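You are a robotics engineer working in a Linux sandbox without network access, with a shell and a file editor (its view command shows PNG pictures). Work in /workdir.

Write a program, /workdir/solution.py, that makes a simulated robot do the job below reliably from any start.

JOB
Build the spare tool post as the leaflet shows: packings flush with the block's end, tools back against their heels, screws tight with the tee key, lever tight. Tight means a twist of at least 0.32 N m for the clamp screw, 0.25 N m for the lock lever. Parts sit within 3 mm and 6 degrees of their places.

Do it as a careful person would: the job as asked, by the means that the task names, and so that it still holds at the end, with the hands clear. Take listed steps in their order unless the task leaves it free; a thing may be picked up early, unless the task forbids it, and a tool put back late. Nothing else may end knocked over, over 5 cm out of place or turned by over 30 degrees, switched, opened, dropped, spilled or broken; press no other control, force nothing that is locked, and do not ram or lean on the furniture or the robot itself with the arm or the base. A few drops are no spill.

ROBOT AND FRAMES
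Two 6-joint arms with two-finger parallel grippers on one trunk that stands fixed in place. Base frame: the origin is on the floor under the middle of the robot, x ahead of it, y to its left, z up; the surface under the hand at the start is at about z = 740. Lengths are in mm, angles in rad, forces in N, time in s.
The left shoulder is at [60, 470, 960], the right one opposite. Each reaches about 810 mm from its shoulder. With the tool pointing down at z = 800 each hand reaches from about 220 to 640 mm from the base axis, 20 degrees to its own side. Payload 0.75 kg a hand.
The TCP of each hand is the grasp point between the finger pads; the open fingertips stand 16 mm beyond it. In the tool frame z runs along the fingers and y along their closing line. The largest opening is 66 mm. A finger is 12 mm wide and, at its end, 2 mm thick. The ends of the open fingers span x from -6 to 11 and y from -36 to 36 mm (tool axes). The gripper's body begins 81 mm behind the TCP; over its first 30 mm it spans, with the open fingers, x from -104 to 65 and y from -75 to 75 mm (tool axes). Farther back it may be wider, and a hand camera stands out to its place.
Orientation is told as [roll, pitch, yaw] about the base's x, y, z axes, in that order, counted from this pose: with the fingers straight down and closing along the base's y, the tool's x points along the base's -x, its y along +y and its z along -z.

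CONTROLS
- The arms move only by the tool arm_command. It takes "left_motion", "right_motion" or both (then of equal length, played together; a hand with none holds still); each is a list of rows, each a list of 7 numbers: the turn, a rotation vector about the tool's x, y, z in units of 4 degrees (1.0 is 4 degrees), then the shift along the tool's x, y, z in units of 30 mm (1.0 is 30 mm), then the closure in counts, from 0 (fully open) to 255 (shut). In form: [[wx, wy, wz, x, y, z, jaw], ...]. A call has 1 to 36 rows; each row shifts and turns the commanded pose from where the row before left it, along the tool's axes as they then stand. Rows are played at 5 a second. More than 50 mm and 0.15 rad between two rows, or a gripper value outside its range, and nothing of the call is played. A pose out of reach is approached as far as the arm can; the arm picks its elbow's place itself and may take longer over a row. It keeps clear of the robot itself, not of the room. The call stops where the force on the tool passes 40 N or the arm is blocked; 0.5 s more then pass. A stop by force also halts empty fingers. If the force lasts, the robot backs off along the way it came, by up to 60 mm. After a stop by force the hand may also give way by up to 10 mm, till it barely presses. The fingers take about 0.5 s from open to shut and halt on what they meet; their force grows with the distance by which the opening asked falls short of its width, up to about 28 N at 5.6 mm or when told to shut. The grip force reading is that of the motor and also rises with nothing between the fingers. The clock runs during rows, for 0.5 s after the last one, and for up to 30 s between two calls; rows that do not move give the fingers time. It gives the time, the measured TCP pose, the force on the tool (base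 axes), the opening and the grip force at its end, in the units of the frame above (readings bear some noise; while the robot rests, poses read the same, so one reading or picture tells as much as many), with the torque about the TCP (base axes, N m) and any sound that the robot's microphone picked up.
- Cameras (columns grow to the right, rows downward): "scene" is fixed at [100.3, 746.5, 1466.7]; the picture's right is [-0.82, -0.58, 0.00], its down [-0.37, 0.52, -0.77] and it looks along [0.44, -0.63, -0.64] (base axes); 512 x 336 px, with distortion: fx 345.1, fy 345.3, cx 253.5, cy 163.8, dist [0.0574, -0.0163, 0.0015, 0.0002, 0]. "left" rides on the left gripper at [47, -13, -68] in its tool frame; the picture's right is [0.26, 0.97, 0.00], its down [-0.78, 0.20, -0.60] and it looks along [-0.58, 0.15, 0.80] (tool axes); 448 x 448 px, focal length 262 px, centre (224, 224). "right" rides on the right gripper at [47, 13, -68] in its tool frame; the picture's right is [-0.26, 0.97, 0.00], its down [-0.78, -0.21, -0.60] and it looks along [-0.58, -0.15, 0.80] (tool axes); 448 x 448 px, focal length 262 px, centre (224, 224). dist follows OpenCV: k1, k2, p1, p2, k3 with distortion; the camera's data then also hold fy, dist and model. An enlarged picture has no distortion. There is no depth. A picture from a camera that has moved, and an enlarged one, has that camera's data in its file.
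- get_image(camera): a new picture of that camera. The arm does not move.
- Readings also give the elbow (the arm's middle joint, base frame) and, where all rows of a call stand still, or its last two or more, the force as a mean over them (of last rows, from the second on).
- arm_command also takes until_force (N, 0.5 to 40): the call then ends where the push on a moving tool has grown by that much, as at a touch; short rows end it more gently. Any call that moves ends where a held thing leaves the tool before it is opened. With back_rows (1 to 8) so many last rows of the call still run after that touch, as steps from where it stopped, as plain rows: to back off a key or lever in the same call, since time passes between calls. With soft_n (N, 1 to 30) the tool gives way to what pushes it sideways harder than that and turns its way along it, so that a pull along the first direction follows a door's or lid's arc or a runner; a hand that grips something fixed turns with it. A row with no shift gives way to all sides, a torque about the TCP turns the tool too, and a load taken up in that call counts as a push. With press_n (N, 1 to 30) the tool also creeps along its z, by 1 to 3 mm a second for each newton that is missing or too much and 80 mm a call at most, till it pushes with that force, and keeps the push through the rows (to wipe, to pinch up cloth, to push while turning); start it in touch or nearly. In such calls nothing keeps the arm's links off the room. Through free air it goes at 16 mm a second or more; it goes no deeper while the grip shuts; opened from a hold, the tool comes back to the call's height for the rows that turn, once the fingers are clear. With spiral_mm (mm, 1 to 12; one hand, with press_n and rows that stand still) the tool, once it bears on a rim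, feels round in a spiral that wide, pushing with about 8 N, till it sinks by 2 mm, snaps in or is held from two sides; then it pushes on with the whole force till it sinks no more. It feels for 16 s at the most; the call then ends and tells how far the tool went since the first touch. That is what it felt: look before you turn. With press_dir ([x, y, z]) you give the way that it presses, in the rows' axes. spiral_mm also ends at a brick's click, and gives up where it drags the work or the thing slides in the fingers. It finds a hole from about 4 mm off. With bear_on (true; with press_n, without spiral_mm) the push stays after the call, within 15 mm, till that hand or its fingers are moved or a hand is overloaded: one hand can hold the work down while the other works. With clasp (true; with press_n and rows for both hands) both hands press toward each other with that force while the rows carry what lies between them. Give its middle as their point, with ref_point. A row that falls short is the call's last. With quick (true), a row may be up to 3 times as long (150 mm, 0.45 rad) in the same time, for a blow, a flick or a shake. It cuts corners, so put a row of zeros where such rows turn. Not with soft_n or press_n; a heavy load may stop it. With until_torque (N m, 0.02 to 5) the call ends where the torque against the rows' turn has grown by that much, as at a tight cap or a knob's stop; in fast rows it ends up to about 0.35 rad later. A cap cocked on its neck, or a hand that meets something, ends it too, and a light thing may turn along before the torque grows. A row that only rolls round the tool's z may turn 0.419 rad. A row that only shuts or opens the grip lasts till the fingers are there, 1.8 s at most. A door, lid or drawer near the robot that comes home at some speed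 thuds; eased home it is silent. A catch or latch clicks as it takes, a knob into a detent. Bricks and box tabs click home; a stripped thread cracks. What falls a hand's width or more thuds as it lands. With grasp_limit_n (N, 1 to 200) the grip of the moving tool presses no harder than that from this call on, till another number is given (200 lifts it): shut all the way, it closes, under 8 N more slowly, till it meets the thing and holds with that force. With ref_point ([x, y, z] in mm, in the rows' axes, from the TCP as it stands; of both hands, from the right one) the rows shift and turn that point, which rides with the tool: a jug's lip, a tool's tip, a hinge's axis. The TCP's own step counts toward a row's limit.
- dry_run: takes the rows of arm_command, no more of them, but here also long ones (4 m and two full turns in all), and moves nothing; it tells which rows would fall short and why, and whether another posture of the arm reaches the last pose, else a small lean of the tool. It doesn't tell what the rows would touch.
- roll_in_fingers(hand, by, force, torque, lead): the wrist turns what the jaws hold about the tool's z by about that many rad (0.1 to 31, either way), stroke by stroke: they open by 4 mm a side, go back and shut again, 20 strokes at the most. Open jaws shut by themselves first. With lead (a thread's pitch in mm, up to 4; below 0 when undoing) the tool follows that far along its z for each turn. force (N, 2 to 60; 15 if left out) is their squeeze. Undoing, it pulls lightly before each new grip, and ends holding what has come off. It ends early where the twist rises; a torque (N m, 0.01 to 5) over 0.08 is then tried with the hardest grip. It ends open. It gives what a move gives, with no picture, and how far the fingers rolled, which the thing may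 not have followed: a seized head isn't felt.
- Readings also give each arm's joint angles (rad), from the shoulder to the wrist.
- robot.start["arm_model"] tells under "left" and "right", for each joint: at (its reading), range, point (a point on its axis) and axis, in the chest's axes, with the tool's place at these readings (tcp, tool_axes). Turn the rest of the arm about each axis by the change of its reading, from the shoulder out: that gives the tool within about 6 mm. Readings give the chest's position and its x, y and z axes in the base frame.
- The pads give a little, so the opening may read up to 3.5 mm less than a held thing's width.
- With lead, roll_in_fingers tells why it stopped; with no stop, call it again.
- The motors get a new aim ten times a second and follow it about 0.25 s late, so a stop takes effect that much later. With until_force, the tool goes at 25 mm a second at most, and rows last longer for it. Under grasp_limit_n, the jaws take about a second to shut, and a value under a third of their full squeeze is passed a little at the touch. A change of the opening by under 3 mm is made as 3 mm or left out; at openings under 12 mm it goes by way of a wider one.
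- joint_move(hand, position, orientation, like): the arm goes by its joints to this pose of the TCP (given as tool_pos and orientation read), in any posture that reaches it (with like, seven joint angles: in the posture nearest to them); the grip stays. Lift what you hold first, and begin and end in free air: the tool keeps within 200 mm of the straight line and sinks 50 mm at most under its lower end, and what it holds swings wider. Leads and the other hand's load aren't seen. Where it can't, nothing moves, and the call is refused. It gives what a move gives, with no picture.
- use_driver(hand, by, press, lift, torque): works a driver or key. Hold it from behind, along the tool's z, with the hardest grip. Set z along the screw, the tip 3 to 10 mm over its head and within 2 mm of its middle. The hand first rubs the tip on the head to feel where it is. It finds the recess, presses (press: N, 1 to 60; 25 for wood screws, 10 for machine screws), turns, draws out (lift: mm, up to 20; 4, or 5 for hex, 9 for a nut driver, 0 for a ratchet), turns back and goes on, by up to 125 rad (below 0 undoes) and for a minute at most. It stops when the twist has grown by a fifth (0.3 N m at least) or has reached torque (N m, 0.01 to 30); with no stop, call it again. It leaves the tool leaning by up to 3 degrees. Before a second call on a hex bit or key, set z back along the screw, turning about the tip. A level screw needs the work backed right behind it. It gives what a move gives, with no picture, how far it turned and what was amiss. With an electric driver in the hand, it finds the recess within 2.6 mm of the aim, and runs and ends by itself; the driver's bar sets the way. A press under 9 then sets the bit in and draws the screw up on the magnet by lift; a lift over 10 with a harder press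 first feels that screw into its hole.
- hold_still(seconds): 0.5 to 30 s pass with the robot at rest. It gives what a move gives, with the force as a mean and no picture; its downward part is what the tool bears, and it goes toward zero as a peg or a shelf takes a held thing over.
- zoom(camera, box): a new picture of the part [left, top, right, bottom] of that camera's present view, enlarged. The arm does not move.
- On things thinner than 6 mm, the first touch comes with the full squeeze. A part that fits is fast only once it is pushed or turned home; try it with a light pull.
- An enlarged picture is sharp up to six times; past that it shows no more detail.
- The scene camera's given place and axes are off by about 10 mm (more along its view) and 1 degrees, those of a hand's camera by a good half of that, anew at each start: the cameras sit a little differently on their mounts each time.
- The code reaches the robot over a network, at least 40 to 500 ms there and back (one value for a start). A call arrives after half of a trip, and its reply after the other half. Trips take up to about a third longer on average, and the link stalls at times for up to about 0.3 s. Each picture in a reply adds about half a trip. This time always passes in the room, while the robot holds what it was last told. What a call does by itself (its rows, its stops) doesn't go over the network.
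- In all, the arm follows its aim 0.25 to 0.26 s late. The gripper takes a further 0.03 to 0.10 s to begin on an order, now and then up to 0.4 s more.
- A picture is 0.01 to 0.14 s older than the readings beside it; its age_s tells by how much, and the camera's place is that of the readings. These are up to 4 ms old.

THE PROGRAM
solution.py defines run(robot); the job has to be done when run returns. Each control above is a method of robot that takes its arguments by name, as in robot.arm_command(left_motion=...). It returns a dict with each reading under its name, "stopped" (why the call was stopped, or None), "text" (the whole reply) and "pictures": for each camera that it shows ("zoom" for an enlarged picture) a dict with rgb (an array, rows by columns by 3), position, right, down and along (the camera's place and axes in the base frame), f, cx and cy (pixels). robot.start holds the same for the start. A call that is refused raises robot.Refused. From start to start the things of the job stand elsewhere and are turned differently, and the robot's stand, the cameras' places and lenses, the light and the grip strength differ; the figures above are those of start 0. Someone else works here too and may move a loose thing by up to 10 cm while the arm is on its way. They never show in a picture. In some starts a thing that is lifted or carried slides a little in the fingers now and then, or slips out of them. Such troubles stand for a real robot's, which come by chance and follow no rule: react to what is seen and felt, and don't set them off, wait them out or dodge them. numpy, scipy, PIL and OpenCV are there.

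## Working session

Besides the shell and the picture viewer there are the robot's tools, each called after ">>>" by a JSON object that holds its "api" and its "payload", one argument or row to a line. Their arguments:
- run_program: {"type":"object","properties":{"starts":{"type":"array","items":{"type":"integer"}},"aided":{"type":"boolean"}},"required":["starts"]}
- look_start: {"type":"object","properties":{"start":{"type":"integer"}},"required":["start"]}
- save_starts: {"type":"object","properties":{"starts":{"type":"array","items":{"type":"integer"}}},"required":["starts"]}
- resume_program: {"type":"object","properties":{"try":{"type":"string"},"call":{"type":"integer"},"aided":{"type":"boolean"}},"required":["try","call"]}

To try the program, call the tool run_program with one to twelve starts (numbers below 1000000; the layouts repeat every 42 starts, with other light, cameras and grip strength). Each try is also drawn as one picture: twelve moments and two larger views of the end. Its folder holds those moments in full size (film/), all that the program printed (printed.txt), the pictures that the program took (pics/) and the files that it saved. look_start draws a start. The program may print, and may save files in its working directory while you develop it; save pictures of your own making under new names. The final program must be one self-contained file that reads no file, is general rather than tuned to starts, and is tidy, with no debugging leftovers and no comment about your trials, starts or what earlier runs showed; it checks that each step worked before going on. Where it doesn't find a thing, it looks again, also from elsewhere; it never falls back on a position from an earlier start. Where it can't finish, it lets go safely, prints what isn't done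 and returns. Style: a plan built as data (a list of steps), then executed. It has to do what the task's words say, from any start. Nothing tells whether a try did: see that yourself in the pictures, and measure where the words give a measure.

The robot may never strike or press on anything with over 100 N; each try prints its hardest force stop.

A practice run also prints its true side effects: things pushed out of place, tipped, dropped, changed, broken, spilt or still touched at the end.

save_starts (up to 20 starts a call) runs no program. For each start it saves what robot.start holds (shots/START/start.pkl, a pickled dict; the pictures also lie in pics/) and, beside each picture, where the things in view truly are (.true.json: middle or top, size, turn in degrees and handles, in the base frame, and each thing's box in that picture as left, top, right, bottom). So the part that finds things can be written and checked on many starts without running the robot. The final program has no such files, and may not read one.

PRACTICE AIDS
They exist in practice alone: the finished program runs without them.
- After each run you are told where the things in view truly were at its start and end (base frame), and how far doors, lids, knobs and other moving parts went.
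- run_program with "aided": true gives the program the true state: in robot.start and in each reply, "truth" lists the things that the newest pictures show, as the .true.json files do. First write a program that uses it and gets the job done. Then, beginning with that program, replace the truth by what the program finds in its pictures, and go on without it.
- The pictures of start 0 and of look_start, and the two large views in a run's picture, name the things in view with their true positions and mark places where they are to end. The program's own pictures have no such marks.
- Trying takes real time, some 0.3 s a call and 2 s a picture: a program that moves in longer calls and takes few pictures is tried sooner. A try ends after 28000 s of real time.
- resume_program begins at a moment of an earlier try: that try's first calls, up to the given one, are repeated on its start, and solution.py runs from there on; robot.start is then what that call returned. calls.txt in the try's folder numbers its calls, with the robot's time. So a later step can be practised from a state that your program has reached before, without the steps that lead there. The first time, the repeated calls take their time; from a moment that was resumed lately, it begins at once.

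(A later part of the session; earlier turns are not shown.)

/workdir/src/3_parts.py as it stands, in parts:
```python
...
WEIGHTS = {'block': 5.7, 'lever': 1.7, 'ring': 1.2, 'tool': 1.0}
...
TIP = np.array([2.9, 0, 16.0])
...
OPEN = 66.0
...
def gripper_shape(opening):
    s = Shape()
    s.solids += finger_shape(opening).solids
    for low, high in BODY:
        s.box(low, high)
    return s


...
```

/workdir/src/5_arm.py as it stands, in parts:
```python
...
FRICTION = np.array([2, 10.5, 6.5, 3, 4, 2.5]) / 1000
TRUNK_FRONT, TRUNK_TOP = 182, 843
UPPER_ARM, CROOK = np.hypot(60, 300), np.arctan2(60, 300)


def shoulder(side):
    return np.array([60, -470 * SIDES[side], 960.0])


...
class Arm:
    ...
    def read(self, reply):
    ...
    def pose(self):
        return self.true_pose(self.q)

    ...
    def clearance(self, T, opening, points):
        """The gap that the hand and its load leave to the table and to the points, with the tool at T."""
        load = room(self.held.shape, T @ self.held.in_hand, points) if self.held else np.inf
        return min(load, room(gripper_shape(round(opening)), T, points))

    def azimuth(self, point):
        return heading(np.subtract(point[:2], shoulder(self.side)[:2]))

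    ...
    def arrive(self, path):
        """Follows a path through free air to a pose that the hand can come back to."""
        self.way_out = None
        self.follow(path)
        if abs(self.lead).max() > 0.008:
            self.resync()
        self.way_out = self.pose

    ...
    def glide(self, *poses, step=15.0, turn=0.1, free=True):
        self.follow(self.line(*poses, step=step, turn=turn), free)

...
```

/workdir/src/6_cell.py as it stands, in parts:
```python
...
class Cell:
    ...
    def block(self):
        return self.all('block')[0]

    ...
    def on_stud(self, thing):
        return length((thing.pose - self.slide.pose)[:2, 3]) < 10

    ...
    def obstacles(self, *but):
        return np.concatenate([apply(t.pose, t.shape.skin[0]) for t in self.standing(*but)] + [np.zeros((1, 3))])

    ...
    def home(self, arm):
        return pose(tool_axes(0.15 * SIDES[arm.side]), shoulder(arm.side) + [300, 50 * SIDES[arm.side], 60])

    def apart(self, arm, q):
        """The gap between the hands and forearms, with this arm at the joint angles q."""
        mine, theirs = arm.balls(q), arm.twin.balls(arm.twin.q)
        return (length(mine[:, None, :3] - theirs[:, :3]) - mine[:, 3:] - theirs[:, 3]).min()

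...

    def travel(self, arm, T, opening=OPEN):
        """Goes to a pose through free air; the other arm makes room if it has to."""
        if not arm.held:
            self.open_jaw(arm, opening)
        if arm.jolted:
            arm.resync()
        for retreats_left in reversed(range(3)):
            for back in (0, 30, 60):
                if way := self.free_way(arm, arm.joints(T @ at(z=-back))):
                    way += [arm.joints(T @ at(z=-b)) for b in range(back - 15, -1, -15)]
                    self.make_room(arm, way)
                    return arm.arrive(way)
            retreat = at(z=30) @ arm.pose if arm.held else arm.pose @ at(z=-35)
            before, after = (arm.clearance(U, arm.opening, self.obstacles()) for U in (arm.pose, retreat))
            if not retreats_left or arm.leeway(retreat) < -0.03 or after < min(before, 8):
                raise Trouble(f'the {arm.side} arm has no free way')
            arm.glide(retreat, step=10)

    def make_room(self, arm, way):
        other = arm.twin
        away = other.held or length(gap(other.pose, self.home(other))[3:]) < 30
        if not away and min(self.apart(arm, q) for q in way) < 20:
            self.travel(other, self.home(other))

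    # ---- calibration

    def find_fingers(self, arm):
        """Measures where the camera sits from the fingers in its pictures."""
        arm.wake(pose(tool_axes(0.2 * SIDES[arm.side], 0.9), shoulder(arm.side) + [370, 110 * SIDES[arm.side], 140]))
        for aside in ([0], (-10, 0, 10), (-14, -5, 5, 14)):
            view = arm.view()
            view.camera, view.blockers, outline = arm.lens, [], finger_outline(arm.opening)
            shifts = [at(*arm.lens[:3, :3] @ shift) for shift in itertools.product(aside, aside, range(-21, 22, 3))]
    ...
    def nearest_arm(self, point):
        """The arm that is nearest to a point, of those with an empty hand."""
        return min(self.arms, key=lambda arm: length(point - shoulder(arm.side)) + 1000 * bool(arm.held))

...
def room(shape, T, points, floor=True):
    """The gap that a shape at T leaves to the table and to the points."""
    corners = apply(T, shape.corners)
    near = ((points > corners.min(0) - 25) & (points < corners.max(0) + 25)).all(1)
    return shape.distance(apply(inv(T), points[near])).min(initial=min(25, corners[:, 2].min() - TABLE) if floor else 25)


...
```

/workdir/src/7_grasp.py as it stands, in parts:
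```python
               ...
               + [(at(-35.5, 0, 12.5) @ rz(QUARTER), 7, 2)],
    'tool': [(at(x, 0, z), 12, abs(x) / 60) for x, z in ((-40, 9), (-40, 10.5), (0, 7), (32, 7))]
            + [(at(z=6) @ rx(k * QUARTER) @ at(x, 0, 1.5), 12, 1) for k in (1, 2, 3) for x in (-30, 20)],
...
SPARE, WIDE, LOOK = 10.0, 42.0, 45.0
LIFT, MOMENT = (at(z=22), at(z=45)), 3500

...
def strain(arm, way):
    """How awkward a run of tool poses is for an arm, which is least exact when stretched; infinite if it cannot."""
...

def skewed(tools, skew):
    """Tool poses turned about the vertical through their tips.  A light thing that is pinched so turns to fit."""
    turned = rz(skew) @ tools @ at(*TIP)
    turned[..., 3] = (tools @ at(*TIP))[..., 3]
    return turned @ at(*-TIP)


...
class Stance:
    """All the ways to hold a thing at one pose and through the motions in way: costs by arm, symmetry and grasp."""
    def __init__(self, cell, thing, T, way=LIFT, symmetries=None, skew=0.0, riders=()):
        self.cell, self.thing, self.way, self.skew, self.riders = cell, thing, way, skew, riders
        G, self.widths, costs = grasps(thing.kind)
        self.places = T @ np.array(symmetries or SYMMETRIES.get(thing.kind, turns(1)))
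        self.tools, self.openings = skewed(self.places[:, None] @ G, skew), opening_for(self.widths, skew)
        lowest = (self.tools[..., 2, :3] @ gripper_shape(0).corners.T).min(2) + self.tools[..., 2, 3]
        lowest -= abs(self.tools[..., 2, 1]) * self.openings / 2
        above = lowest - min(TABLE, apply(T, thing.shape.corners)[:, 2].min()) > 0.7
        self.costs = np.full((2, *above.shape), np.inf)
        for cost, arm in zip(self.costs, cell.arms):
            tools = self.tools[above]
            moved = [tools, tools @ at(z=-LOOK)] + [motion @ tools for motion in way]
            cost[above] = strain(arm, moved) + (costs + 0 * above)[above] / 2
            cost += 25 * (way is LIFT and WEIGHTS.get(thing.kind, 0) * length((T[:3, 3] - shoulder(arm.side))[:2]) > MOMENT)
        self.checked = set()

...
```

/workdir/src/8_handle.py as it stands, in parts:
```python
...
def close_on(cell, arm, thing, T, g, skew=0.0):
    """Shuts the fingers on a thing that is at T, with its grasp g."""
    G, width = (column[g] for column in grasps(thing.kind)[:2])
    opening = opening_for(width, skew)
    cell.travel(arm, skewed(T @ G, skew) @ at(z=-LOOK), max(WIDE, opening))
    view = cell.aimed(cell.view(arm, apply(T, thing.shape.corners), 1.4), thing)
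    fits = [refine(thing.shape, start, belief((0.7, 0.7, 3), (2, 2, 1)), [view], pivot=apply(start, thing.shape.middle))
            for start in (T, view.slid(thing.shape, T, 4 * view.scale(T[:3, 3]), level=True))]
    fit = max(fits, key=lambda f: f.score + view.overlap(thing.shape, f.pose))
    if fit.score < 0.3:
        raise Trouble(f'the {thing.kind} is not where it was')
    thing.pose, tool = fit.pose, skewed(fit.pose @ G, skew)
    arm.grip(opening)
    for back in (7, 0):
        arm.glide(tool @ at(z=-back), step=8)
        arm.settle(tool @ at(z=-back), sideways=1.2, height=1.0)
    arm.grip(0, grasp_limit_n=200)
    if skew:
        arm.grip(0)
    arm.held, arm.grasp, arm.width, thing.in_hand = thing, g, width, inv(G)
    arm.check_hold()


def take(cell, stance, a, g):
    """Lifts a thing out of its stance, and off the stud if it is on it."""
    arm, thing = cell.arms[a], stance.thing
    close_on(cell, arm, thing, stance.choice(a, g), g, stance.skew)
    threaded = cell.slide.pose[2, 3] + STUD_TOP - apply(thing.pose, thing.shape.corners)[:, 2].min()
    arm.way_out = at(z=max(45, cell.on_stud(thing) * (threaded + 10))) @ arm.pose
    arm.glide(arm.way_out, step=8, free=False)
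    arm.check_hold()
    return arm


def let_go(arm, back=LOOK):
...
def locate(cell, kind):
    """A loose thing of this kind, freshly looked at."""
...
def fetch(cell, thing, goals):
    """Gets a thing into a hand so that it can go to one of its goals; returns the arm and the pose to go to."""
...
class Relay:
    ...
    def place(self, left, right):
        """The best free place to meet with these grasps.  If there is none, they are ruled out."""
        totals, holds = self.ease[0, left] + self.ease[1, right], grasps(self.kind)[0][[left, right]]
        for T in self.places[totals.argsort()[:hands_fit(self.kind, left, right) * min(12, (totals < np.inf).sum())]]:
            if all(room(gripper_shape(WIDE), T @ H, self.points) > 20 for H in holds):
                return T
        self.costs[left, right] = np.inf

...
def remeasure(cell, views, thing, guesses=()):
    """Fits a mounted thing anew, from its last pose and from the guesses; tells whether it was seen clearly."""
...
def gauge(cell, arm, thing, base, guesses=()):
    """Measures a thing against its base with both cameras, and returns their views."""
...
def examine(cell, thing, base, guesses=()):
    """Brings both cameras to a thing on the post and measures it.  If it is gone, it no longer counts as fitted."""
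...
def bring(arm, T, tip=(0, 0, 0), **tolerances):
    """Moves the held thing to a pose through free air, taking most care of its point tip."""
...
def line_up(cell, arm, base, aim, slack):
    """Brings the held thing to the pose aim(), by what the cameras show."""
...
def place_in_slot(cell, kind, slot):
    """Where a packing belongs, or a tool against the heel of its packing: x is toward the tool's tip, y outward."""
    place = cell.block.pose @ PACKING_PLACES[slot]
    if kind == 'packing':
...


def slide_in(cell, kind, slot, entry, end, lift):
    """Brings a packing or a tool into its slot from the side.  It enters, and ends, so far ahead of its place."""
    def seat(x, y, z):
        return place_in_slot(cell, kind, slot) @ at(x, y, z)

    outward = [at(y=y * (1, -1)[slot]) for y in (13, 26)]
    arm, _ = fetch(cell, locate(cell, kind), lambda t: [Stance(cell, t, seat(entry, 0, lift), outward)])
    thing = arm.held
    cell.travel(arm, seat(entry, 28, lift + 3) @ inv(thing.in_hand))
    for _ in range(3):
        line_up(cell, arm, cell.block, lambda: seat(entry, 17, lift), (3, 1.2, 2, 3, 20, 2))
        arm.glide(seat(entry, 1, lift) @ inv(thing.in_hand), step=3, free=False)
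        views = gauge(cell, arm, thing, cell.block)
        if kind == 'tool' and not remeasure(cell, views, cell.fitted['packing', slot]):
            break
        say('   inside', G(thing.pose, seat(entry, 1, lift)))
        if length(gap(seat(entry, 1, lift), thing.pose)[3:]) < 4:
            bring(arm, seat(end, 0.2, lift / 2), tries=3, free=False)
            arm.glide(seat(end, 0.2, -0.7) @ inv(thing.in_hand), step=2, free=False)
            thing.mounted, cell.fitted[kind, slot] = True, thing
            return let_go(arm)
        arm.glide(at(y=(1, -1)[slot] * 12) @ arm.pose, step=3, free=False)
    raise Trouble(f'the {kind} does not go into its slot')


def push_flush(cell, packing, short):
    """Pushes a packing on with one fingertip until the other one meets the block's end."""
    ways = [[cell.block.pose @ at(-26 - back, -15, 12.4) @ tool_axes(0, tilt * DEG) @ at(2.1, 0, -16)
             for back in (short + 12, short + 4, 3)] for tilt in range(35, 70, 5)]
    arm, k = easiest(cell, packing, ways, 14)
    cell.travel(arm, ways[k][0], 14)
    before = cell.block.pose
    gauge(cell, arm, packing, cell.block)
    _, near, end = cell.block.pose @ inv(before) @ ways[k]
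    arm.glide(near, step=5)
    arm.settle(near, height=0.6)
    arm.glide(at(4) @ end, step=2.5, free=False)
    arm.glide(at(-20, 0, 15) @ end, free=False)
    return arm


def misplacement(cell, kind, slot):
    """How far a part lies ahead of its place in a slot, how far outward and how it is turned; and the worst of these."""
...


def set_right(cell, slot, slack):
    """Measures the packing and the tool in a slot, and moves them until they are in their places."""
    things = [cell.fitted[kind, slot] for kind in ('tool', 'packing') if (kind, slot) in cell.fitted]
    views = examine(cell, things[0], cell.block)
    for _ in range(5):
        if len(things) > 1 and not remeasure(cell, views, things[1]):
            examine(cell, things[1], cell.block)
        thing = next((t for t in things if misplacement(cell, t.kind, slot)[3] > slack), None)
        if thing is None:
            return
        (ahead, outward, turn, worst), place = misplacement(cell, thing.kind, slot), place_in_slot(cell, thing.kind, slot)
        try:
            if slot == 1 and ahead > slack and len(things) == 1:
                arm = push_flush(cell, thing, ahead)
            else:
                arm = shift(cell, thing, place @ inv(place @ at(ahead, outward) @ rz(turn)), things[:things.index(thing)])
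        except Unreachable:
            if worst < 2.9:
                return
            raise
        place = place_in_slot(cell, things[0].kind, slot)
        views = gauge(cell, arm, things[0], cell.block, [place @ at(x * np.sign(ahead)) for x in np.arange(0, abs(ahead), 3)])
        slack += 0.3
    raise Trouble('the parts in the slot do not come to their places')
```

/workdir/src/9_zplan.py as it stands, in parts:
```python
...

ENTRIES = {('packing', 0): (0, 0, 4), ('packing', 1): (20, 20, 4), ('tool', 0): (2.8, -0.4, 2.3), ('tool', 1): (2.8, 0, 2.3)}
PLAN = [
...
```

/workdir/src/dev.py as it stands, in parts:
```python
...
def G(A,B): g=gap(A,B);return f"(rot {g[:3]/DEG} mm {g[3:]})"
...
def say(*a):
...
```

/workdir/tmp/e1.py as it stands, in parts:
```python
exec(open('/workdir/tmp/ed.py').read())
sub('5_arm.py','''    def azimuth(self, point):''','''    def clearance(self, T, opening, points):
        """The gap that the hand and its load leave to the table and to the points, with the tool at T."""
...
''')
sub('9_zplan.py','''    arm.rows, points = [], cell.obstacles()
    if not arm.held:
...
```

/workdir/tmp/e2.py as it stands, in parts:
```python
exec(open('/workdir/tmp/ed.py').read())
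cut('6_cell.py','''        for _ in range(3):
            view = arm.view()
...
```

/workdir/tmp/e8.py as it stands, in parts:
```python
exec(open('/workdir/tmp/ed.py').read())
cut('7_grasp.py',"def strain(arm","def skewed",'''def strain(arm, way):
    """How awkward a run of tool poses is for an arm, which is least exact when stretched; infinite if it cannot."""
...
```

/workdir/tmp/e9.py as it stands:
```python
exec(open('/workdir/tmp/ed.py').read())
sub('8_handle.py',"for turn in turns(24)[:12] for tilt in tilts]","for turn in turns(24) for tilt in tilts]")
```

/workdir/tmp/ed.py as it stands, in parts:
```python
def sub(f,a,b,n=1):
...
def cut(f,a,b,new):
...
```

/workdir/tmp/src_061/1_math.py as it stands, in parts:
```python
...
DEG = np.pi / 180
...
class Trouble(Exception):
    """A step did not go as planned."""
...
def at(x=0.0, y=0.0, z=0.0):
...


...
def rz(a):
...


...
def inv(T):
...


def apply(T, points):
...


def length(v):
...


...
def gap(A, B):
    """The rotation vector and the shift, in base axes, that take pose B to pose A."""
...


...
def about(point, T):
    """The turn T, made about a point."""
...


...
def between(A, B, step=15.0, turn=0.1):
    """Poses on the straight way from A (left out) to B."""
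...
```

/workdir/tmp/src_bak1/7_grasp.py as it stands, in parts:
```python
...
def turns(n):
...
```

```bash
cd /workdir && W=200 ./L 063_start129 150 400 | head -60; for r in 128 131 134 136 138 142; do W=160 ./L 063_start$r 150 560 | grep -E "take (tool|packing)|inside|off (tool|packing)|#####|TB" | sed -n '1,40p' | grep -v "#####" | cut -c1-150; echo; done
```

```text
/workdir/runs/063_start129
 157 355s lined block [-0.38 -0.22 0.19] [1.27 -1.65 -7.5] left [-0.11 0.08 0.52]
 158 358s entry [0.84 -0.6 2.62] [0.6, -0.6, -8.4]
 166 368s lined block [-0.08 -0.17 -0.07] [0.7 -0.85 0.78] left [0.21 -0.21 -0.19]
 167 371s entry [0.6 -0.45 -1.01] [1.3, 1.2, -7.3]
 170 374s seated (rot [0.03 -0.15 -0.27] mm [0.48 0.29 0.9]) [1.1, -1.5, -7.6]
 174 378s released (rot [-0.07 0.01 -0.01] mm [0.56 -0.12 0.73]) ([510.0, 130.0, 823.0], -90.0, 0)
 174 378s ##### put packing 1 in
 178 391s look packing 1.58 [431.3 460.9 752.6 | -0.1 -19.6 31.6]
 178 391s inspect packing True [431.3 460.9 752.6 | -0.1 -19.6 31.6] (rot [-41.43 -36.27 171.2] mm [0.47 -0.77 -0.9])
 188 417s take packing left skew 0 moved (rot [-0.08 0.37 -0.08] mm [0.74 0.28 0.12]) opening 11.3 of 12 tilt 34 score 0.73
 198 438s lined packing [-0.47 -0.76 -0.37] [2.62 -9.97 -0.84] left [-0.51 -0.02 -0.96]
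 202 447s inside (rot [-1.06 0.8 -0.32] mm [-0.59 -0.2 0.27])
 211 464s off packing 0 [0.2 -0.75 -0.01] (-90.0, 0, [[-12.0, 20.0]])
 211 464s ##### put packing 2 in
 215 474s look packing 1.58 [426.7 572.0 739.6 | 0.1 -0.2 72.9]
 215 474s inspect packing True [426.7 572.0 739.6 | 0.1 -0.2 72.9] (rot [-0.74 1.55 -0.23] mm [-1.11 -0.55 0.76])
 227 502s take packing left skew 0 moved (rot [-0.08 0.41 0.17] mm [-1.04 -0.84 -0.86]) opening 10.8 of 12 tilt 15 score 0.76
 236 530s lined packing [-0.66 -0.64 0.06] [2.17 8.76 4.81] left [0.11 -0.18 0.15]
 238 530s lined packing [0.24 0.17 0.7] [0.34 0.11 0.26] left [0.34 0.11 0.26]
 241 534s inside (rot [-0.29 0.84 -7.11] mm [-3.33 -8.25 3.42])
 250 548s lined packing [0.88 -0.99 5.95] [4.67 3.95 -3.04] left [-0.2 0.4 0.51]
 252 548s lined packing [0.26 -0.06 0.13] [-0.44 0.08 0.61] left [-0.44 0.08 0.61]
 256 553s inside (rot [0.44 -0.32 -0.88] mm [0.36 0.5 0.08])
 264 569s off packing 1 [19.71 0.17 0.35] (-86.0, 0, [[-12.6, 20.9], [-6.5, -21.6]])
 264 569s off packing 1 [19.71 0.17 0.35] (-86.0, 0, [[-12.6, 20.9], [-6.5, -21.6]])
 275 588s off packing 1 [0.03 1.07 0.2] (-86.0, 0, [[-12.6, 20.9], [13.6, -21.0]])
 275 588s ##### put tool 1 in
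 280 602s off packing 0 [0.29 -0.58 -0.19] (-86.0, 0, [[-12.6, 20.9], [13.6, -21.0]])
 284 611s look tool 1.66 [624.1 429.7 739.4 | 0.1 -0.2 -20.7]
 284 611s inspect tool True [624.1 429.7 739.4 | 0.1 -0.2 -20.7] (rot [0.05 -0.28 0.14] mm [0.63 0.09 -1.02])
 291 630s take tool left skew 0 moved (rot [0.05 0.06 0.2] mm [-0.28 -0.57 -0.03]) opening 11.3 of 12 tilt 23 score 0.91
 303 666s lined tool [0.59 0.28 -0.13] [-1.24 -11.59 -6.25] left [-0. 0.09 0.42]
 305 666s lined tool [-0.09 0.13 0.05] [-0.02 0.06 0.18] left [-0.02 0.06 0.18]
 308 670s inside (rot [0.51 0.25 1.21] mm [-0.69 9.8 2.09])
 313 677s lined tool [-0.64 -0.15 -1.09] [0.17 -6.02 -0.84] left [-0.41 -0.38 -0.59]
 316 680s inside (rot [0.57 0.55 0.34] mm [-0.88 1.47 -0.95])
 228 559s take packing left skew 0 moved (rot [-0.32 -0.14 0.24] mm [0.25 -1.07 1.07]) opening 11.1 of 12 tilt 30 score 0.86
 247 595s inside (rot [-0.29 -0.1 0.25] mm [-0.39 -1.21 0.59])
 257 620s off packing 0 [0.39 0.34 -0.22] (-90.0, 0, [[-13.0, 21.0]])
 268 657s take packing left skew 0 moved (rot [0.02 0.73 -0.07] mm [-0.54 -2.05 1.21]) opening 11.2 of 12 tilt 30 score 0.84
 292 722s take packing left skew 0 moved (rot [0.01 -0.55 0.11] mm [0.54 0.09 -0.35]) opening 10.9 of 12 tilt 15 score 0.95
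 307 751s inside (rot [0.3 -0.15 -0.05] mm [0.07 -0.11 -2.88])
 318 782s off packing 1 [20.59 2.04 -0.12] (-90.0, 0, [[-13.0, 21.0], [-8.0, -23.0]])
 318 782s off packing 1 [20.59 2.04 -0.12] (-90.0, 0, [[-13.0, 21.0], [-8.0, -23.0]])
 330 811s off packing 1 [-0.3 1.83 0.12] (-89.0, 0, [[-11.6, 21.2], [13.6, -23.2]])
 336 828s off packing 0 [0.38 0.31 -0.25] (-89.0, 0, [[-11.6, 21.2], [13.6, -23.2]])
 353 865s take tool left skew 0 moved (rot [0.82 1.09 0.34] mm [-0.4 -0.59 -0.8]) opening 11.2 of 12 tilt 16 score 0.90
   TB put_in_slot,slide_in Trouble: the tool does not go into its slot
 376 933s off packing 0 [-2.16 1.97 11.36] (-89.0, 0, [[-14.6, 23.3], [13.6, -23.2]])
 376 933s off packing 0 [-2.16 1.97 11.36] (-89.0, 0, [[-14.6, 23.3], [13.6, -23.2]])
 391 968s off packing 0 [-0.1 1.16 0.17] (-89.0, 0, [[-12.6, 22.2], [13.6, -23.2]])
 405 1003s take tool left skew 0 moved (rot [-0.01 -0.73 0.56] mm [0.11 -2.05 1.22]) opening 11.2 of 12 tilt 23 score 0.77
 423 1033s inside (rot [1.24 -0.45 1.6] mm [0.08 2.38 -1.54])
 432 1050s off tool 0 [0.24 0.26 -1.28] (-89.0, 0, [[-13.6, 21.2], [13.6, -23.2], [3.4, 20.9]])
 432 1050s off packing 0 [-1.04 0.51 -0.96] (-89.0, 0, [[-13.6, 21.2], [13.6, -23.2], [3.4, 20.9]])
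 435 1055s off packing 1 [-0.18 1.58 0.36] (-89.0, 0, [[-13.6, 21.2], [13.6, -23.2], [3.4, 20.9]])
 435 1055s off packing 1 [-0.18 1.58 0.36] (-89.0, 0, [[-13.6, 21.2], [13.6, -23.2], [3.4, 20.9]])
 448 1087s off packing 1 [-0.45 -0. -1.08] (-89.0, 0, [[-13.6, 21.2], [13.6, -21.2], [3.4, 20.9]])
 459 1116s take tool left skew 0 moved (rot [0.62 0.39 0.32] mm [0.98 2.19 -0.62]) opening 11.5 of 12 tilt 37 score 0.74
 476 1152s inside (rot [1.43 -0.43 0.17] mm [-0.5 -1.15 -0.21])
 487 1179s off tool 1 [0. 1.88 1.65] (-92.0, 0, [[-13.8, 21.5], [13.8, -21.5], [3.3, 21.1], [-2.2, -24.1]])
 487 1179s off tool 1 [0. 1.88 1.65] (-92.0, 0, [[-13.8, 21.5], [13.8, -21.5], [3.3, 21.1], [-2.2, -24.1]])
 501 1214s off tool 1 [0. 0.91 -1.34] (-92.0, 0, [[-13.8, 21.5], [13.8, -21.5], [3.3, 21.1], [-2.2, -23.1]])
 501 1214s off packing 1 [-0.92 0.77 0.78] (-92.0, 0, [[-13.8, 21.5], [13.8, -21.5], [3.3, 21.1], [-2.2, -23.1]])

 208 502s take packing left skew 0 moved (rot [0.97 -0.01 0.15] mm [-1.07 0.73 0.86]) opening 11.1 of 12 tilt 38 score 0.73
 225 538s inside (rot [-0.14 0.14 0.45] mm [-0.07 -1.22 0.32])
 234 563s off packing 0 [0.49 -0.34 -0.67] (-91.0, 0, [[-12.4, 20.8]])
 245 601s take packing left skew 0 moved (rot [0.97 -0.68 0.51] mm [0.41 -0.11 -0.18]) opening 11.1 of 12 tilt 22 score 0.90
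 269 665s take packing right skew 0 moved (rot [0.45 1.48 0.26] mm [-0. 1.64 -1.11]) opening 10.8 of 12 tilt 38 score 0.89
 283 695s inside (rot [0.25 -0.72 0.05] mm [-0.5 0.29 -0.1])
 293 715s off packing 1 [20.35 1.07 -0.18] (-91.0, 0, [[-12.4, 20.8], [-7.6, -22.1]])
 293 715s off packing 1 [20.35 1.07 -0.18] (-91.0, 0, [[-12.4, 20.8], [-7.6, -22.1]])
 308 749s off packing 1 [0.06 -0.16 -0.56] (-91.0, 0, [[-12.4, 20.8], [13.4, -21.8]])
 315 768s off packing 0 [0.46 -0.33 -0.65] (-91.0, 0, [[-12.4, 20.8], [13.4, -21.8]])
 326 793s take tool left skew 0 moved (rot [0.26 -0.42 0.29] mm [1.48 1.48 -0.64]) opening 11.1 of 12 tilt 38 score 0.86
 343 826s inside (rot [-2.04 -0.78 -0.96] mm [-0.06 -1.2 1.47])
 353 845s off tool 0 [1.73 -0.11 0.39] (-91.0, 0, [[-12.4, 21.8], [13.4, -21.8], [4.6, 22.1]])
 353 845s off tool 0 [1.73 -0.11 0.39] (-91.0, 0, [[-12.4, 21.8], [13.4, -21.8], [4.6, 22.1]])
 358 862s off packing 1 [-0.22 0.77 0.21] (-91.0, 0, [[-12.4, 21.8], [13.4, -21.8], [4.6, 22.1]])
 374 899s take tool left skew 0 moved (rot [-1.17 0.66 0.14] mm [0.18 0.51 -0.02]) opening 11.1 of 12 tilt 45 score 0.84
 393 946s take tool right skew 0 moved (rot [0.46 1.33 0.03] mm [1.26 2.13 1.27]) opening 11.4 of 12 tilt 52 score 0.67
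 406 977s inside (rot [-0.48 0.52 -0.36] mm [2.37 -1.74 -0.71])
 416 998s off tool 1 [1.19 -0.66 0.8] (-91.0, 0, [[-12.4, 21.8], [13.4, -21.8], [4.6, 22.1], [-4.6, -21.1]])
 416 998s off tool 1 [1.19 -0.66 0.8] (-91.0, 0, [[-12.4, 21.8], [13.4, -21.8], [4.6, 22.1], [-4.6, -21.1]])
 433 1034s off tool 1 [0.02 -0.61 -0.49] (-91.0, 0, [[-12.4, 21.8], [13.4, -21.8], [4.6, 22.1], [-3.6, -21.1]])
 433 1034s off packing 1 [-0.36 1.08 -0.39] (-91.0, 0, [[-12.4, 21.8], [13.4, -21.8], [4.6, 22.1], [-3.6, -21.1]])

 201 470s take packing left skew 0 moved (rot [-0.39 0.22 0.24] mm [-0.38 -0.45 0.49]) opening 11.0 of 12 tilt 8 score 0.82
 219 512s inside (rot [1.11 -0.48 -0.18] mm [-0.51 0.32 -0.73])
 227 530s off packing 0 [0.14 0.31 0.23] (-90.0, 0, [[-13.0, 22.0]])
 244 575s take packing left skew 0 moved (rot [0.05 0.21 0.3] mm [-0.6 -0.06 0.16]) opening 5.9 of 7 tilt 33 score 0.81
 264 627s take packing left skew 0 moved (rot [1.6 0.92 1.73] mm [-2. 2.06 3.65]) opening 5.9 of 7 tilt 46 score 0.79
 286 682s take packing left skew 0 moved (rot [0.7 0.02 0.04] mm [-0.06 0.71 -0.56]) opening 11.0 of 12 tilt 15 score 0.94
 308 729s inside (rot [-0.01 0.26 -6.69] mm [-3.89 -8.39 2.31])
 324 751s inside (rot [0.06 -0.41 -0.2] mm [1.24 -1.1 1.21])
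 335 780s off packing 1 [20.27 1.05 0.58] (-86.0, 0, [[-12.5, 21.9], [-7.6, -22.5]])
 335 780s off packing 1 [20.27 1.05 0.58] (-86.0, 0, [[-12.5, 21.9], [-7.6, -22.5]])
 349 814s off packing 1 [0.02 0.82 0.39] (-86.0, 0, [[-12.5, 21.9], [12.5, -21.9]])
 355 831s off packing 0 [0.24 0.64 -0.13] (-86.0, 0, [[-12.5, 21.9], [12.5, -21.9]])
 366 859s take tool left skew 0 moved (rot [0.16 -0.3 0.15] mm [-0.15 -0.55 -0.3]) opening 11.2 of 12 tilt 15 score 0.81
 387 903s inside (rot [0.15 -1.16 -0.56] mm [-1.77 -0.32 -1.03])
 397 924s off tool 0 [0. 0.68 2.05] (-86.0, 0, [[-12.5, 21.9], [12.5, -21.9], [3.5, 21.8]])
 397 924s off packing 0 [0.24 0.51 -0.33] (-86.0, 0, [[-12.5, 21.9], [12.5, -21.9], [3.5, 21.8]])
 403 937s off packing 1 [-0.34 0.23 1.09] (-86.0, 0, [[-12.5, 21.9], [12.5, -21.9], [3.5, 21.8]])
 414 966s take tool left skew 0 moved (rot [-0. 0.12 0.26] mm [0.53 0.12 -0.24]) opening 11.2 of 12 tilt 52 score 0.85
 432 1018s take tool left skew 0 moved (rot [0.14 -0.1 0.04] mm [-0.47 -0.38 2.12]) opening 11.5 of 12 tilt 37 score 0.75
 452 1060s inside (rot [1.53 -0.04 0.3] mm [1.52 0.97 0.56])
 463 1086s off tool 1 [0. 1.15 2.6] (-93.0, 0, [[-13.2, 22.3], [14.1, -21.3], [3.7, 24.2], [-1.8, -22.1]])
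 463 1086s off tool 1 [0. 1.15 2.6] (-93.0, 0, [[-13.2, 22.3], [14.1, -21.3], [3.7, 24.2], [-1.8, -22.1]])
 478 1122s off tool 1 [0. 1.3 0.88] (-94.0, 0, [[-13.6, 22.1], [14.5, -21.0], [3.3, 24.3], [-1.5, -22.2]])
 478 1122s off packing 1 [-2.15 0.57 2.18] (-94.0, 0, [[-13.6, 22.1], [14.5, -21.0], [3.3, 24.3], [-1.5, -22.2]])
 478 1122s off packing 1 [-2.15 0.57 2.18] (-94.0, 0, [[-13.6, 22.1], [14.5, -21.0], [3.3, 24.3], [-1.5, -22.2]])

 290 723s take packing left skew 0 moved (rot [0.08 0.2 -0.19] mm [0.27 0.23 -0.07]) opening 11.2 of 12 tilt 30 score 0.91
 306 750s inside (rot [0.24 0.07 0.75] mm [0.91 -0.67 2.12])
 316 777s off packing 0 [-0.7 1.71 -0.05] (90.0, 0, [[-14.0, 23.0]])
 316 777s off packing 0 [-0.7 1.71 -0.05] (90.0, 0, [[-14.0, 23.0]])
 334 814s off packing 0 [-0.3 0.2 -0.89] (90.0, 0, [[-13.0, 21.0]])
 346 851s take packing left skew 0 moved (rot [-0.05 -0.89 -0.16] mm [0.13 -1.12 1.41]) opening 11.0 of 12 tilt 0 score 0.93
 369 904s take packing left skew 0 moved (rot [0.73 0.37 0.15] mm [1.04 0.24 -0.24]) opening 11.0 of 12 tilt 30 score 0.89
 388 941s inside (rot [0.11 -0.24 -0.43] mm [0.33 1.53 -1.28])
 398 966s off packing 1 [20.69 1.34 -0.12] (90.0, 0, [[-13.0, 21.0], [-8.0, -22.0]])
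 398 966s off packing 1 [20.69 1.34 -0.12] (90.0, 0, [[-13.0, 21.0], [-8.0, -22.0]])
 409 990s off packing 1 [-0.36 1.29 0.18] (90.0, 0, [[-13.0, 21.0], [13.0, -22.0]])
 415 1008s off packing 0 [0.18 0.1 -1.27] (90.0, 0, [[-13.0, 21.0], [13.0, -22.0]])
 427 1038s take tool left skew 0 moved (rot [-1.01 -0.85 0.31] mm [-0.6 0.31 0.31]) opening 11.2 of 12 tilt 30 score 0.79
 459 1099s inside (rot [-0.17 0.76 2.76] mm [1.58 14.87 0.86])
 475 1122s inside (rot [-2.77 -0.12 0.61] mm [1.24 1.7 -0.19])
 484 1140s off tool 0 [0.27 -0.51 -0.53] (88.0, 0, [[-13.8, 22.5], [13.8, -21.5], [3.3, 21.1]])
 484 1140s off packing 0 [-1.05 0.75 1.94] (88.0, 0, [[-13.8, 22.5], [13.8, -21.5], [3.3, 21.1]])
 487 1144s off packing 1 [-0.15 1.09 0.38] (88.0, 0, [[-13.8, 22.5], [13.8, -21.5], [3.3, 21.1]])
 498 1173s take tool left skew 0 moved (rot [0.11 0.03 0.32] mm [-0.31 -1.84 -0.62]) opening 11.5 of 12 tilt 45 score 0.74
 513 1207s inside (rot [0.79 -0.65 -0.31] mm [1.66 -0.6 0.85])
 522 1229s off tool 1 [0. 0.69 0.84] (89.0, 0, [[-13.4, 22.8], [13.4, -21.8], [3.6, 21.1], [-2.6, -22.0]])
 522 1229s off packing 1 [-0.15 0.8 0.4] (89.0, 0, [[-13.4, 22.8], [13.4, -21.8], [3.6, 21.1], [-2.6, -22.0]])

 261 605s take packing left skew 0 moved (rot [-0.29 0.27 0.13] mm [0.2 0.07 -0.65]) opening 11.2 of 12 tilt 45 score 0.84
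 274 620s inside (rot [0.3 -0.08 0.01] mm [0.27 -1.1 -0.19])
 284 640s off packing 0 [0.46 -0.74 0.16] (90.0, 0, [[-12.0, 21.0]])
 300 682s take packing left skew 0 moved (rot [-0.61 -0.74 -0.16] mm [-0.88 -0.57 -0.41]) opening 11.0 of 12 tilt 52 score 0.73
 322 725s inside (rot [0.98 0.64 -0.35] mm [0.04 -0.76 0.41])
 333 750s off packing 1 [20.67 0.78 0.44] (90.0, 0, [[-12.0, 21.0], [-7.0, -22.0]])
 333 750s off packing 1 [20.67 0.78 0.44] (90.0, 0, [[-12.0, 21.0], [-7.0, -22.0]])
 348 783s off packing 1 [-0.94 -0.3 2.95] (90.0, 0, [[-12.0, 21.0], [13.0, -21.0]])
 353 795s off packing 0 [0.44 -0.72 0.18] (90.0, 0, [[-12.0, 21.0], [13.0, -21.0]])
 364 818s take tool left skew 0 moved (rot [0.92 -0.4 -0.2] mm [1.69 0.02 -0.74]) opening 11.5 of 12 tilt 23 score 0.90
 393 864s inside (rot [1.46 0.23 1.59] mm [2.43 10.72 -6.03])
 413 888s inside (rot [-2.27 -0.15 0.86] mm [0.84 0.92 -1.01])
 422 903s off tool 0 [0. -0.23 0.09] (89.0, 0, [[-15.4, 20.7], [13.4, -21.8], [1.6, 21.0]])
 422 903s off packing 0 [-2.78 -0.24 2.83] (89.0, 0, [[-15.4, 20.7], [13.4, -21.8], [1.6, 21.0]])
 422 903s off packing 0 [-2.78 -0.24 2.83] (89.0, 0, [[-15.4, 20.7], [13.4, -21.8], [1.6, 21.0]])
 435 924s off tool 0 [0. 0.32 -1.] (89.0, 0, [[-12.4, 22.8], [13.4, -21.8], [4.6, 22.1]])
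 435 924s off packing 0 [-0.11 3.21 3.01] (89.0, 0, [[-12.4, 22.8], [13.4, -21.8], [4.6, 22.1]])
 435 924s off packing 0 [-0.11 3.21 3.01] (89.0, 0, [[-12.4, 22.8], [13.4, -21.8], [4.6, 22.1]])
 447 941s off tool 0 [0.03 -0. -0.1] (89.0, 0, [[-10.4, 21.8], [13.4, -21.8], [6.6, 21.1]])
 447 941s off packing 0 [2.03 1.35 1.61] (89.0, 0, [[-10.4, 21.8], [13.4, -21.8], [6.6, 21.1]])
 447 941s off packing 0 [2.03 1.35 1.61] (89.0, 0, [[-10.4, 21.8], [13.4, -21.8], [6.6, 21.1]])
 460 960s off tool 0 [0. -0.12 -0.92] (89.0, 0, [[-11.4, 21.8], [13.4, -21.8], [5.6, 21.1]])
 460 960s off packing 0 [1.36 3.62 4.44] (89.0, 0, [[-11.4, 21.8], [13.4, -21.8], [5.6, 21.1]])
 460 960s off packing 0 [1.36 3.62 4.44] (89.0, 0, [[-11.4, 21.8], [13.4, -21.8], [5.6, 21.1]])
 471 974s off tool 0 [0. -0.55 -1.77] (89.0, 0, [[-13.4, 21.8], [13.4, -21.8], [3.6, 21.1]])
 471 974s off packing 0 [-0.46 2.48 3.31] (89.0, 0, [[-13.4, 21.8], [13.4, -21.8], [3.6, 21.1]])
 475 985s off packing 1 [-0.2 0.24 1.89] (89.0, 0, [[-13.4, 21.8], [13.4, -21.8], [3.6, 21.1]])
 487 1014s take tool left skew 0 moved (rot [-0.44 -0.42 0.01] mm [-0.15 0.38 -0.54]) opening 11.5 of 12 tilt 44 score 0.91
 505 1052s take tool left skew 0 moved (rot [-0.39 -0.21 0.09] mm [-0.55 -0.98 -0.12]) opening 11.5 of 12 tilt 53 score 0.80
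 529 1096s inside (rot [0.64 0.34 1.05] mm [0.06 1.99 -0.89])
 539 1118s off tool 1 [0. -0.66 -0.37] (89.0, 0, [[-13.4, 21.8], [14.4, -21.8], [3.6, 21.1], [-2.6, -21.0]])
 539 1118s off packing 1 [-0.64 0.23 1.29] (89.0, 0, [[-13.4, 21.8], [14.4, -21.8], [3.6, 21.1], [-2.6, -21.0]])

   TB follow,send Slip: the left arm was stopped: stopped in row 5 (left hand): the held thing left the tool; the commanded pose
   TB put_on_stud,thread_on,fetch,take,glide,follow,check_hold Slip: the block is not in the fingers
 270 674s take packing left skew 0 moved (rot [0.74 -0.02 0.63] mm [-1.59 0.63 -0.01]) opening 11.2 of 12 tilt 46 score 0.79
 290 734s take packing left skew 0 moved (rot [0.4 -0.48 0.34] mm [-0.29 1.79 -0.32]) opening 11.0 of 12 tilt 15 score 0.86
 314 783s inside (rot [-1.95 -0.06 0.95] mm [-0.16 -0.19 0.78])
 324 806s off packing 0 [0.82 0.75 0.17] (-90.0, 0, [[-12.0, 22.0]])
 339 845s take packing left skew 0 moved (rot [0.76 0.46 0.53] mm [-3.83 -0.79 -0.06]) opening 11.0 of 12 tilt 43 score 0.64
   TB follow,send Slip: the left arm was stopped: stopped in row 7 (left hand): the held thing left the tool; the commanded pose
   TB put_in_slot,slide_in,fetch,take,glide,follow,check_hold Slip: the packing is not in the fingers
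 383 955s take packing left skew 0 moved (rot [0.66 0.68 0.02] mm [0.21 2.11 -1.07]) opening 11.0 of 12 tilt 16 score 0.91
 401 987s inside (rot [0.31 -0.43 -0.71] mm [-0.72 1.34 -0.17])
 412 1014s off packing 1 [20.79 -0.64 -0.12] (-90.0, 0, [[-12.0, 22.0], [-7.0, -21.0]])
 412 1014s off packing 1 [20.79 -0.64 -0.12] (-90.0, 0, [[-12.0, 22.0], [-7.0, -21.0]])
 427 1046s off packing 1 [-0.11 -0.19 1.32] (-90.0, 0, [[-12.0, 22.0], [13.0, -21.0]])
 432 1061s off packing 0 [0.81 0.77 0.18] (-90.0, 0, [[-12.0, 22.0], [13.0, -21.0]])
 449 1102s take tool left skew 0 moved (rot [-1.01 -0.13 -0.08] mm [-1.27 0.57 -0.04]) opening 11.5 of 12 tilt 2 score 0.84
 464 1128s inside (rot [-0.16 0.28 -0.22] mm [-3.04 0.22 -1.02])
 476 1161s off tool 0 [1.19 -0.38 0.04] (-90.0, 0, [[-12.0, 22.0], [13.0, -21.0], [6.0, 21.0]])
 476 1161s off tool 0 [1.19 -0.38 0.04] (-90.0, 0, [[-12.0, 22.0], [13.0, -21.0], [6.0, 21.0]])
 489 1186s off tool 0 [0. 0.5 -0.53] (-90.0, 0, [[-12.0, 22.0], [13.0, -21.0], [4.0, 22.0]])
 489 1186s off packing 0 [0.55 0.7 -0.64] (-90.0, 0, [[-12.0, 22.0], [13.0, -21.0], [4.0, 22.0]])
 494 1200s off packing 1 [-0.08 -0.2 1.68] (-90.0, 0, [[-12.0, 22.0], [13.0, -21.0], [4.0, 22.0]])
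 506 1226s take tool left skew 0 moved (rot [1.45 0.12 -0.12] mm [0.2 0.1 -0.8]) opening 11.5 of 12 tilt 8 score 0.87
 527 1277s inside (rot [0.05 0.28 -0.51] mm [-1.07 1.25 -0.53])
 538 1307s off tool 1 [0.18 0.34 0.31] (-90.0, 0, [[-12.0, 22.0], [14.0, -21.0], [4.0, 22.0], [-3.0, -22.0]])
 538 1307s off packing 1 [-0.81 -0.45 1.05] (-90.0, 0, [[-12.0, 22.0], [14.0, -21.0], [4.0, 22.0], [-3.0, -22.0]])
```

```bash
cd /workdir && cp -r src tmp/src_063 && python - <<'E'
exec(open('tmp/ed.py').read())
# arms apart
sub('6_cell.py','''    def travel(self, arm, T, opening=OPEN):
        """Goes to a pose through free air; the other arm makes room if it has to."""''','''    def travel(self, arm, T, opening=OPEN, right_of_way=True):
        """Goes to a pose through free air; with the right of way, the other arm makes room if it has to."""''')
sub('6_cell.py','''                    self.make_room(arm, way)
                    return arm.arrive(way)''','''                    if right_of_way:
                        self.make_room(arm, way)
                    return arm.arrive(way)''')
cut('6_cell.py','    def make_room(','    # ---- calibration','''    def make_room(self, arm, way):
        """Sends the other arm home if this way leads too close to it."""
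        other, gaps = arm.twin, [self.apart(arm, q) for q in way]
        close = gaps[-1] < 20 or min(gaps) < min(20, self.apart(arm, arm.q) - 3)
        if close and length(gap(other.pose, self.home(other))[3:]) > 30:
            self.travel(other, self.home(other), right_of_way=False)

''')
sub('8_handle.py',"max(WIDE, opening))\n","max(WIDE, opening), thing is not arm.twin.held)\n")
sub('6_cell.py','''"""The arm that is nearest to a point, of those with an empty hand."""''','''"""The arm that is nearest to a point, by preference one with an empty hand."""''')
sub('6_cell.py','1000 * bool(arm.held)','300 * bool(arm.held)')
# heavy lifts
sub('7_grasp.py','LIFT, MOMENT = (at(z=22), at(z=45)), 3500','LIFT = at(z=22), at(z=45)')
sub('7_grasp.py','''def skewed(''','''def overreach(arm, kind, tools):
    """How much nearer a thing must come before the shoulder can lift it, for one tool pose or many."""
    hand, load = (length((tools @ at(*point))[..., :2, 3] - shoulder(arm.side)[:2]) for point in (-100 * Z, TIP))
    moment = ARM_WEIGHT * hand + WEIGHTS.get(kind, 0) * load
    return (moment > 1.05 * LIFTING_MOMENT) * (moment - LIFTING_MOMENT) / (ARM_WEIGHT + WEIGHTS.get(kind, 0))


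def skewed(''')
sub('7_grasp.py','''            cost[above] = strain(arm, moved) + (costs + 0 * above)[above] / 2
            cost += 25 * (way is LIFT and WEIGHTS.get(thing.kind, 0) * length((T[:3, 3] - shoulder(arm.side))[:2]) > MOMENT)
''','''            cost[above] = strain(arm, moved) + (costs + 0 * above)[above] / 2
            cost[above] += (way is LIFT) * overreach(arm, thing.kind, tools) / 6
''')
sub('5_arm.py','TRUNK_FRONT, TRUNK_TOP = 182, 843\n','TRUNK_FRONT, TRUNK_TOP = 182, 843\nARM_WEIGHT, LIFTING_MOMENT = 9.0, 7330.0\n')
sub('8_handle.py','''def take(cell''','''def draw_near(cell, arm, distance):
    """Drags the held thing over the table, so much nearer to the shoulder."""
    points, toward = cell.obstacles(), arm.azimuth(arm.pose[:3, 3]) + np.pi
    ends = [at(*apply(rz(toward + aside), distance / np.cos(aside) * X)) @ arm.pose
            for aside in np.array([0, 25, -25, 50, -50]) * DEG]
    end = max(ends, key=lambda end: min(2, *[arm.clearance(at(z=4) @ T, arm.opening, points) for T in between(arm.pose, end)]))
    arm.glide(end, step=6, free=False)


def take(cell''')
sub('8_handle.py','''    threaded = cell''','''    if not cell.on_stud(thing) and (distance := overreach(arm, thing.kind, arm.pose)):
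        draw_near(cell, arm, distance)
    threaded = cell''')
# slots
sub('7_grasp.py',"((-40, 9), (-40, 10.5), (0, 7), (32, 7))]","((-40.5, 10.5), (0, 7), (32, 7))]")
cut('8_handle.py','def slide_in(','def push_flush(','''def swung_out(cell, kind, slot):
    """The poses of a part that has swung out of its slot, about either corner of the block's web."""
    web = cell.block.pose @ turns(2)[slot]
    return [about(apply(web, (-26 * way, 14.5, 0)), rz(way * angle * DEG)) @ cell.fitted[kind, slot].pose
            for way in (1, -1) for angle in (6, 12, 19)]


def slide_in(cell, kind, slot, entry, end, lift):
    """Brings a packing or a tool into its slot from the side.  It enters, and ends, so far ahead of its place."""
    def seat(x, y, z):
        return place_in_slot(cell, kind, slot) @ at(x, y, z)

    def mouth():
        """Where a tool enters with the most room for itself and the fingers, between the heel and the block."""
        points, hand = cell.obstacles(), gripper_shape(round(arm.width))
        return entry if kind == 'packing' else max(np.arange(2, 7, 0.5), key=lambda x: min(
            x, *[room(hand, seat(x, y, lift) @ inv(thing.in_hand), points) for y in (1, 5, 9, 13)]))

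    outward = [at(y=y * (1, -1)[slot]) for y in (13, 26)]
    arm, _ = fetch(cell, locate(cell, kind), lambda t: [Stance(cell, t, seat(entry, 0, lift), outward)])
    thing = arm.held
    cell.travel(arm, seat(entry, 28, lift + 3) @ inv(thing.in_hand))
    for _ in range(3):
        line_up(cell, arm, cell.block, lambda: seat(mouth(), 17, lift), (3, 1.2, 2, 3, 20, 2))
        ahead = mouth()
        for y in (14.5, 11, 7.5, 4, 1):
            bring(arm, seat(ahead, y, lift), height=0.6, tries=3, free=False)
            say('      step', ahead, y, G(arm.pose @ thing.in_hand, seat(ahead, y, lift)))
            if length(gap(arm.pose @ thing.in_hand, seat(ahead, y, lift))[3:]) > 2.5:
                break
        views = gauge(cell, arm, thing, cell.block)
        if kind == 'tool' and not (remeasure(cell, views, cell.fitted['packing', slot], swung_out(cell, 'packing', slot))
                                   and abs(misplacement(cell, 'packing', slot)[2]) < 5 * DEG):
            break
        say('   inside', G(thing.pose, seat(ahead, 1, lift)))
        if length(gap(seat(ahead, 1, lift), thing.pose)[3:]) < 4:
            bring(arm, seat(end, 0.2, lift / 2), tries=3, free=False)
            arm.glide(seat(end, 0.2, -0.7) @ inv(thing.in_hand), step=2, free=False)
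            thing.mounted, cell.fitted[kind, slot] = True, thing
            return let_go(arm)
        arm.glide(at(y=(1, -1)[slot] * 12) @ arm.pose, step=3, free=False)
    raise Trouble(f'the {kind} does not go into its slot')


''')
sub('8_handle.py',"    views = examine(cell, things[0], cell.block)\n","    views = examine(cell, things[0], cell.block, swung_out(cell, things[0].kind, slot))\n")
sub('8_handle.py',"            examine(cell, things[1], cell.block)\n","            examine(cell, things[1], cell.block, swung_out(cell, 'packing', slot))\n")
sub('9_zplan.py',"(20, 20, 4)","(17, 17, 3)")
E
W=200 ./L 063_start134 1400 3000 | grep -v -E "wrench|peck|crank" | tail -70
```

```text
/workdir/runs/063_start134
```

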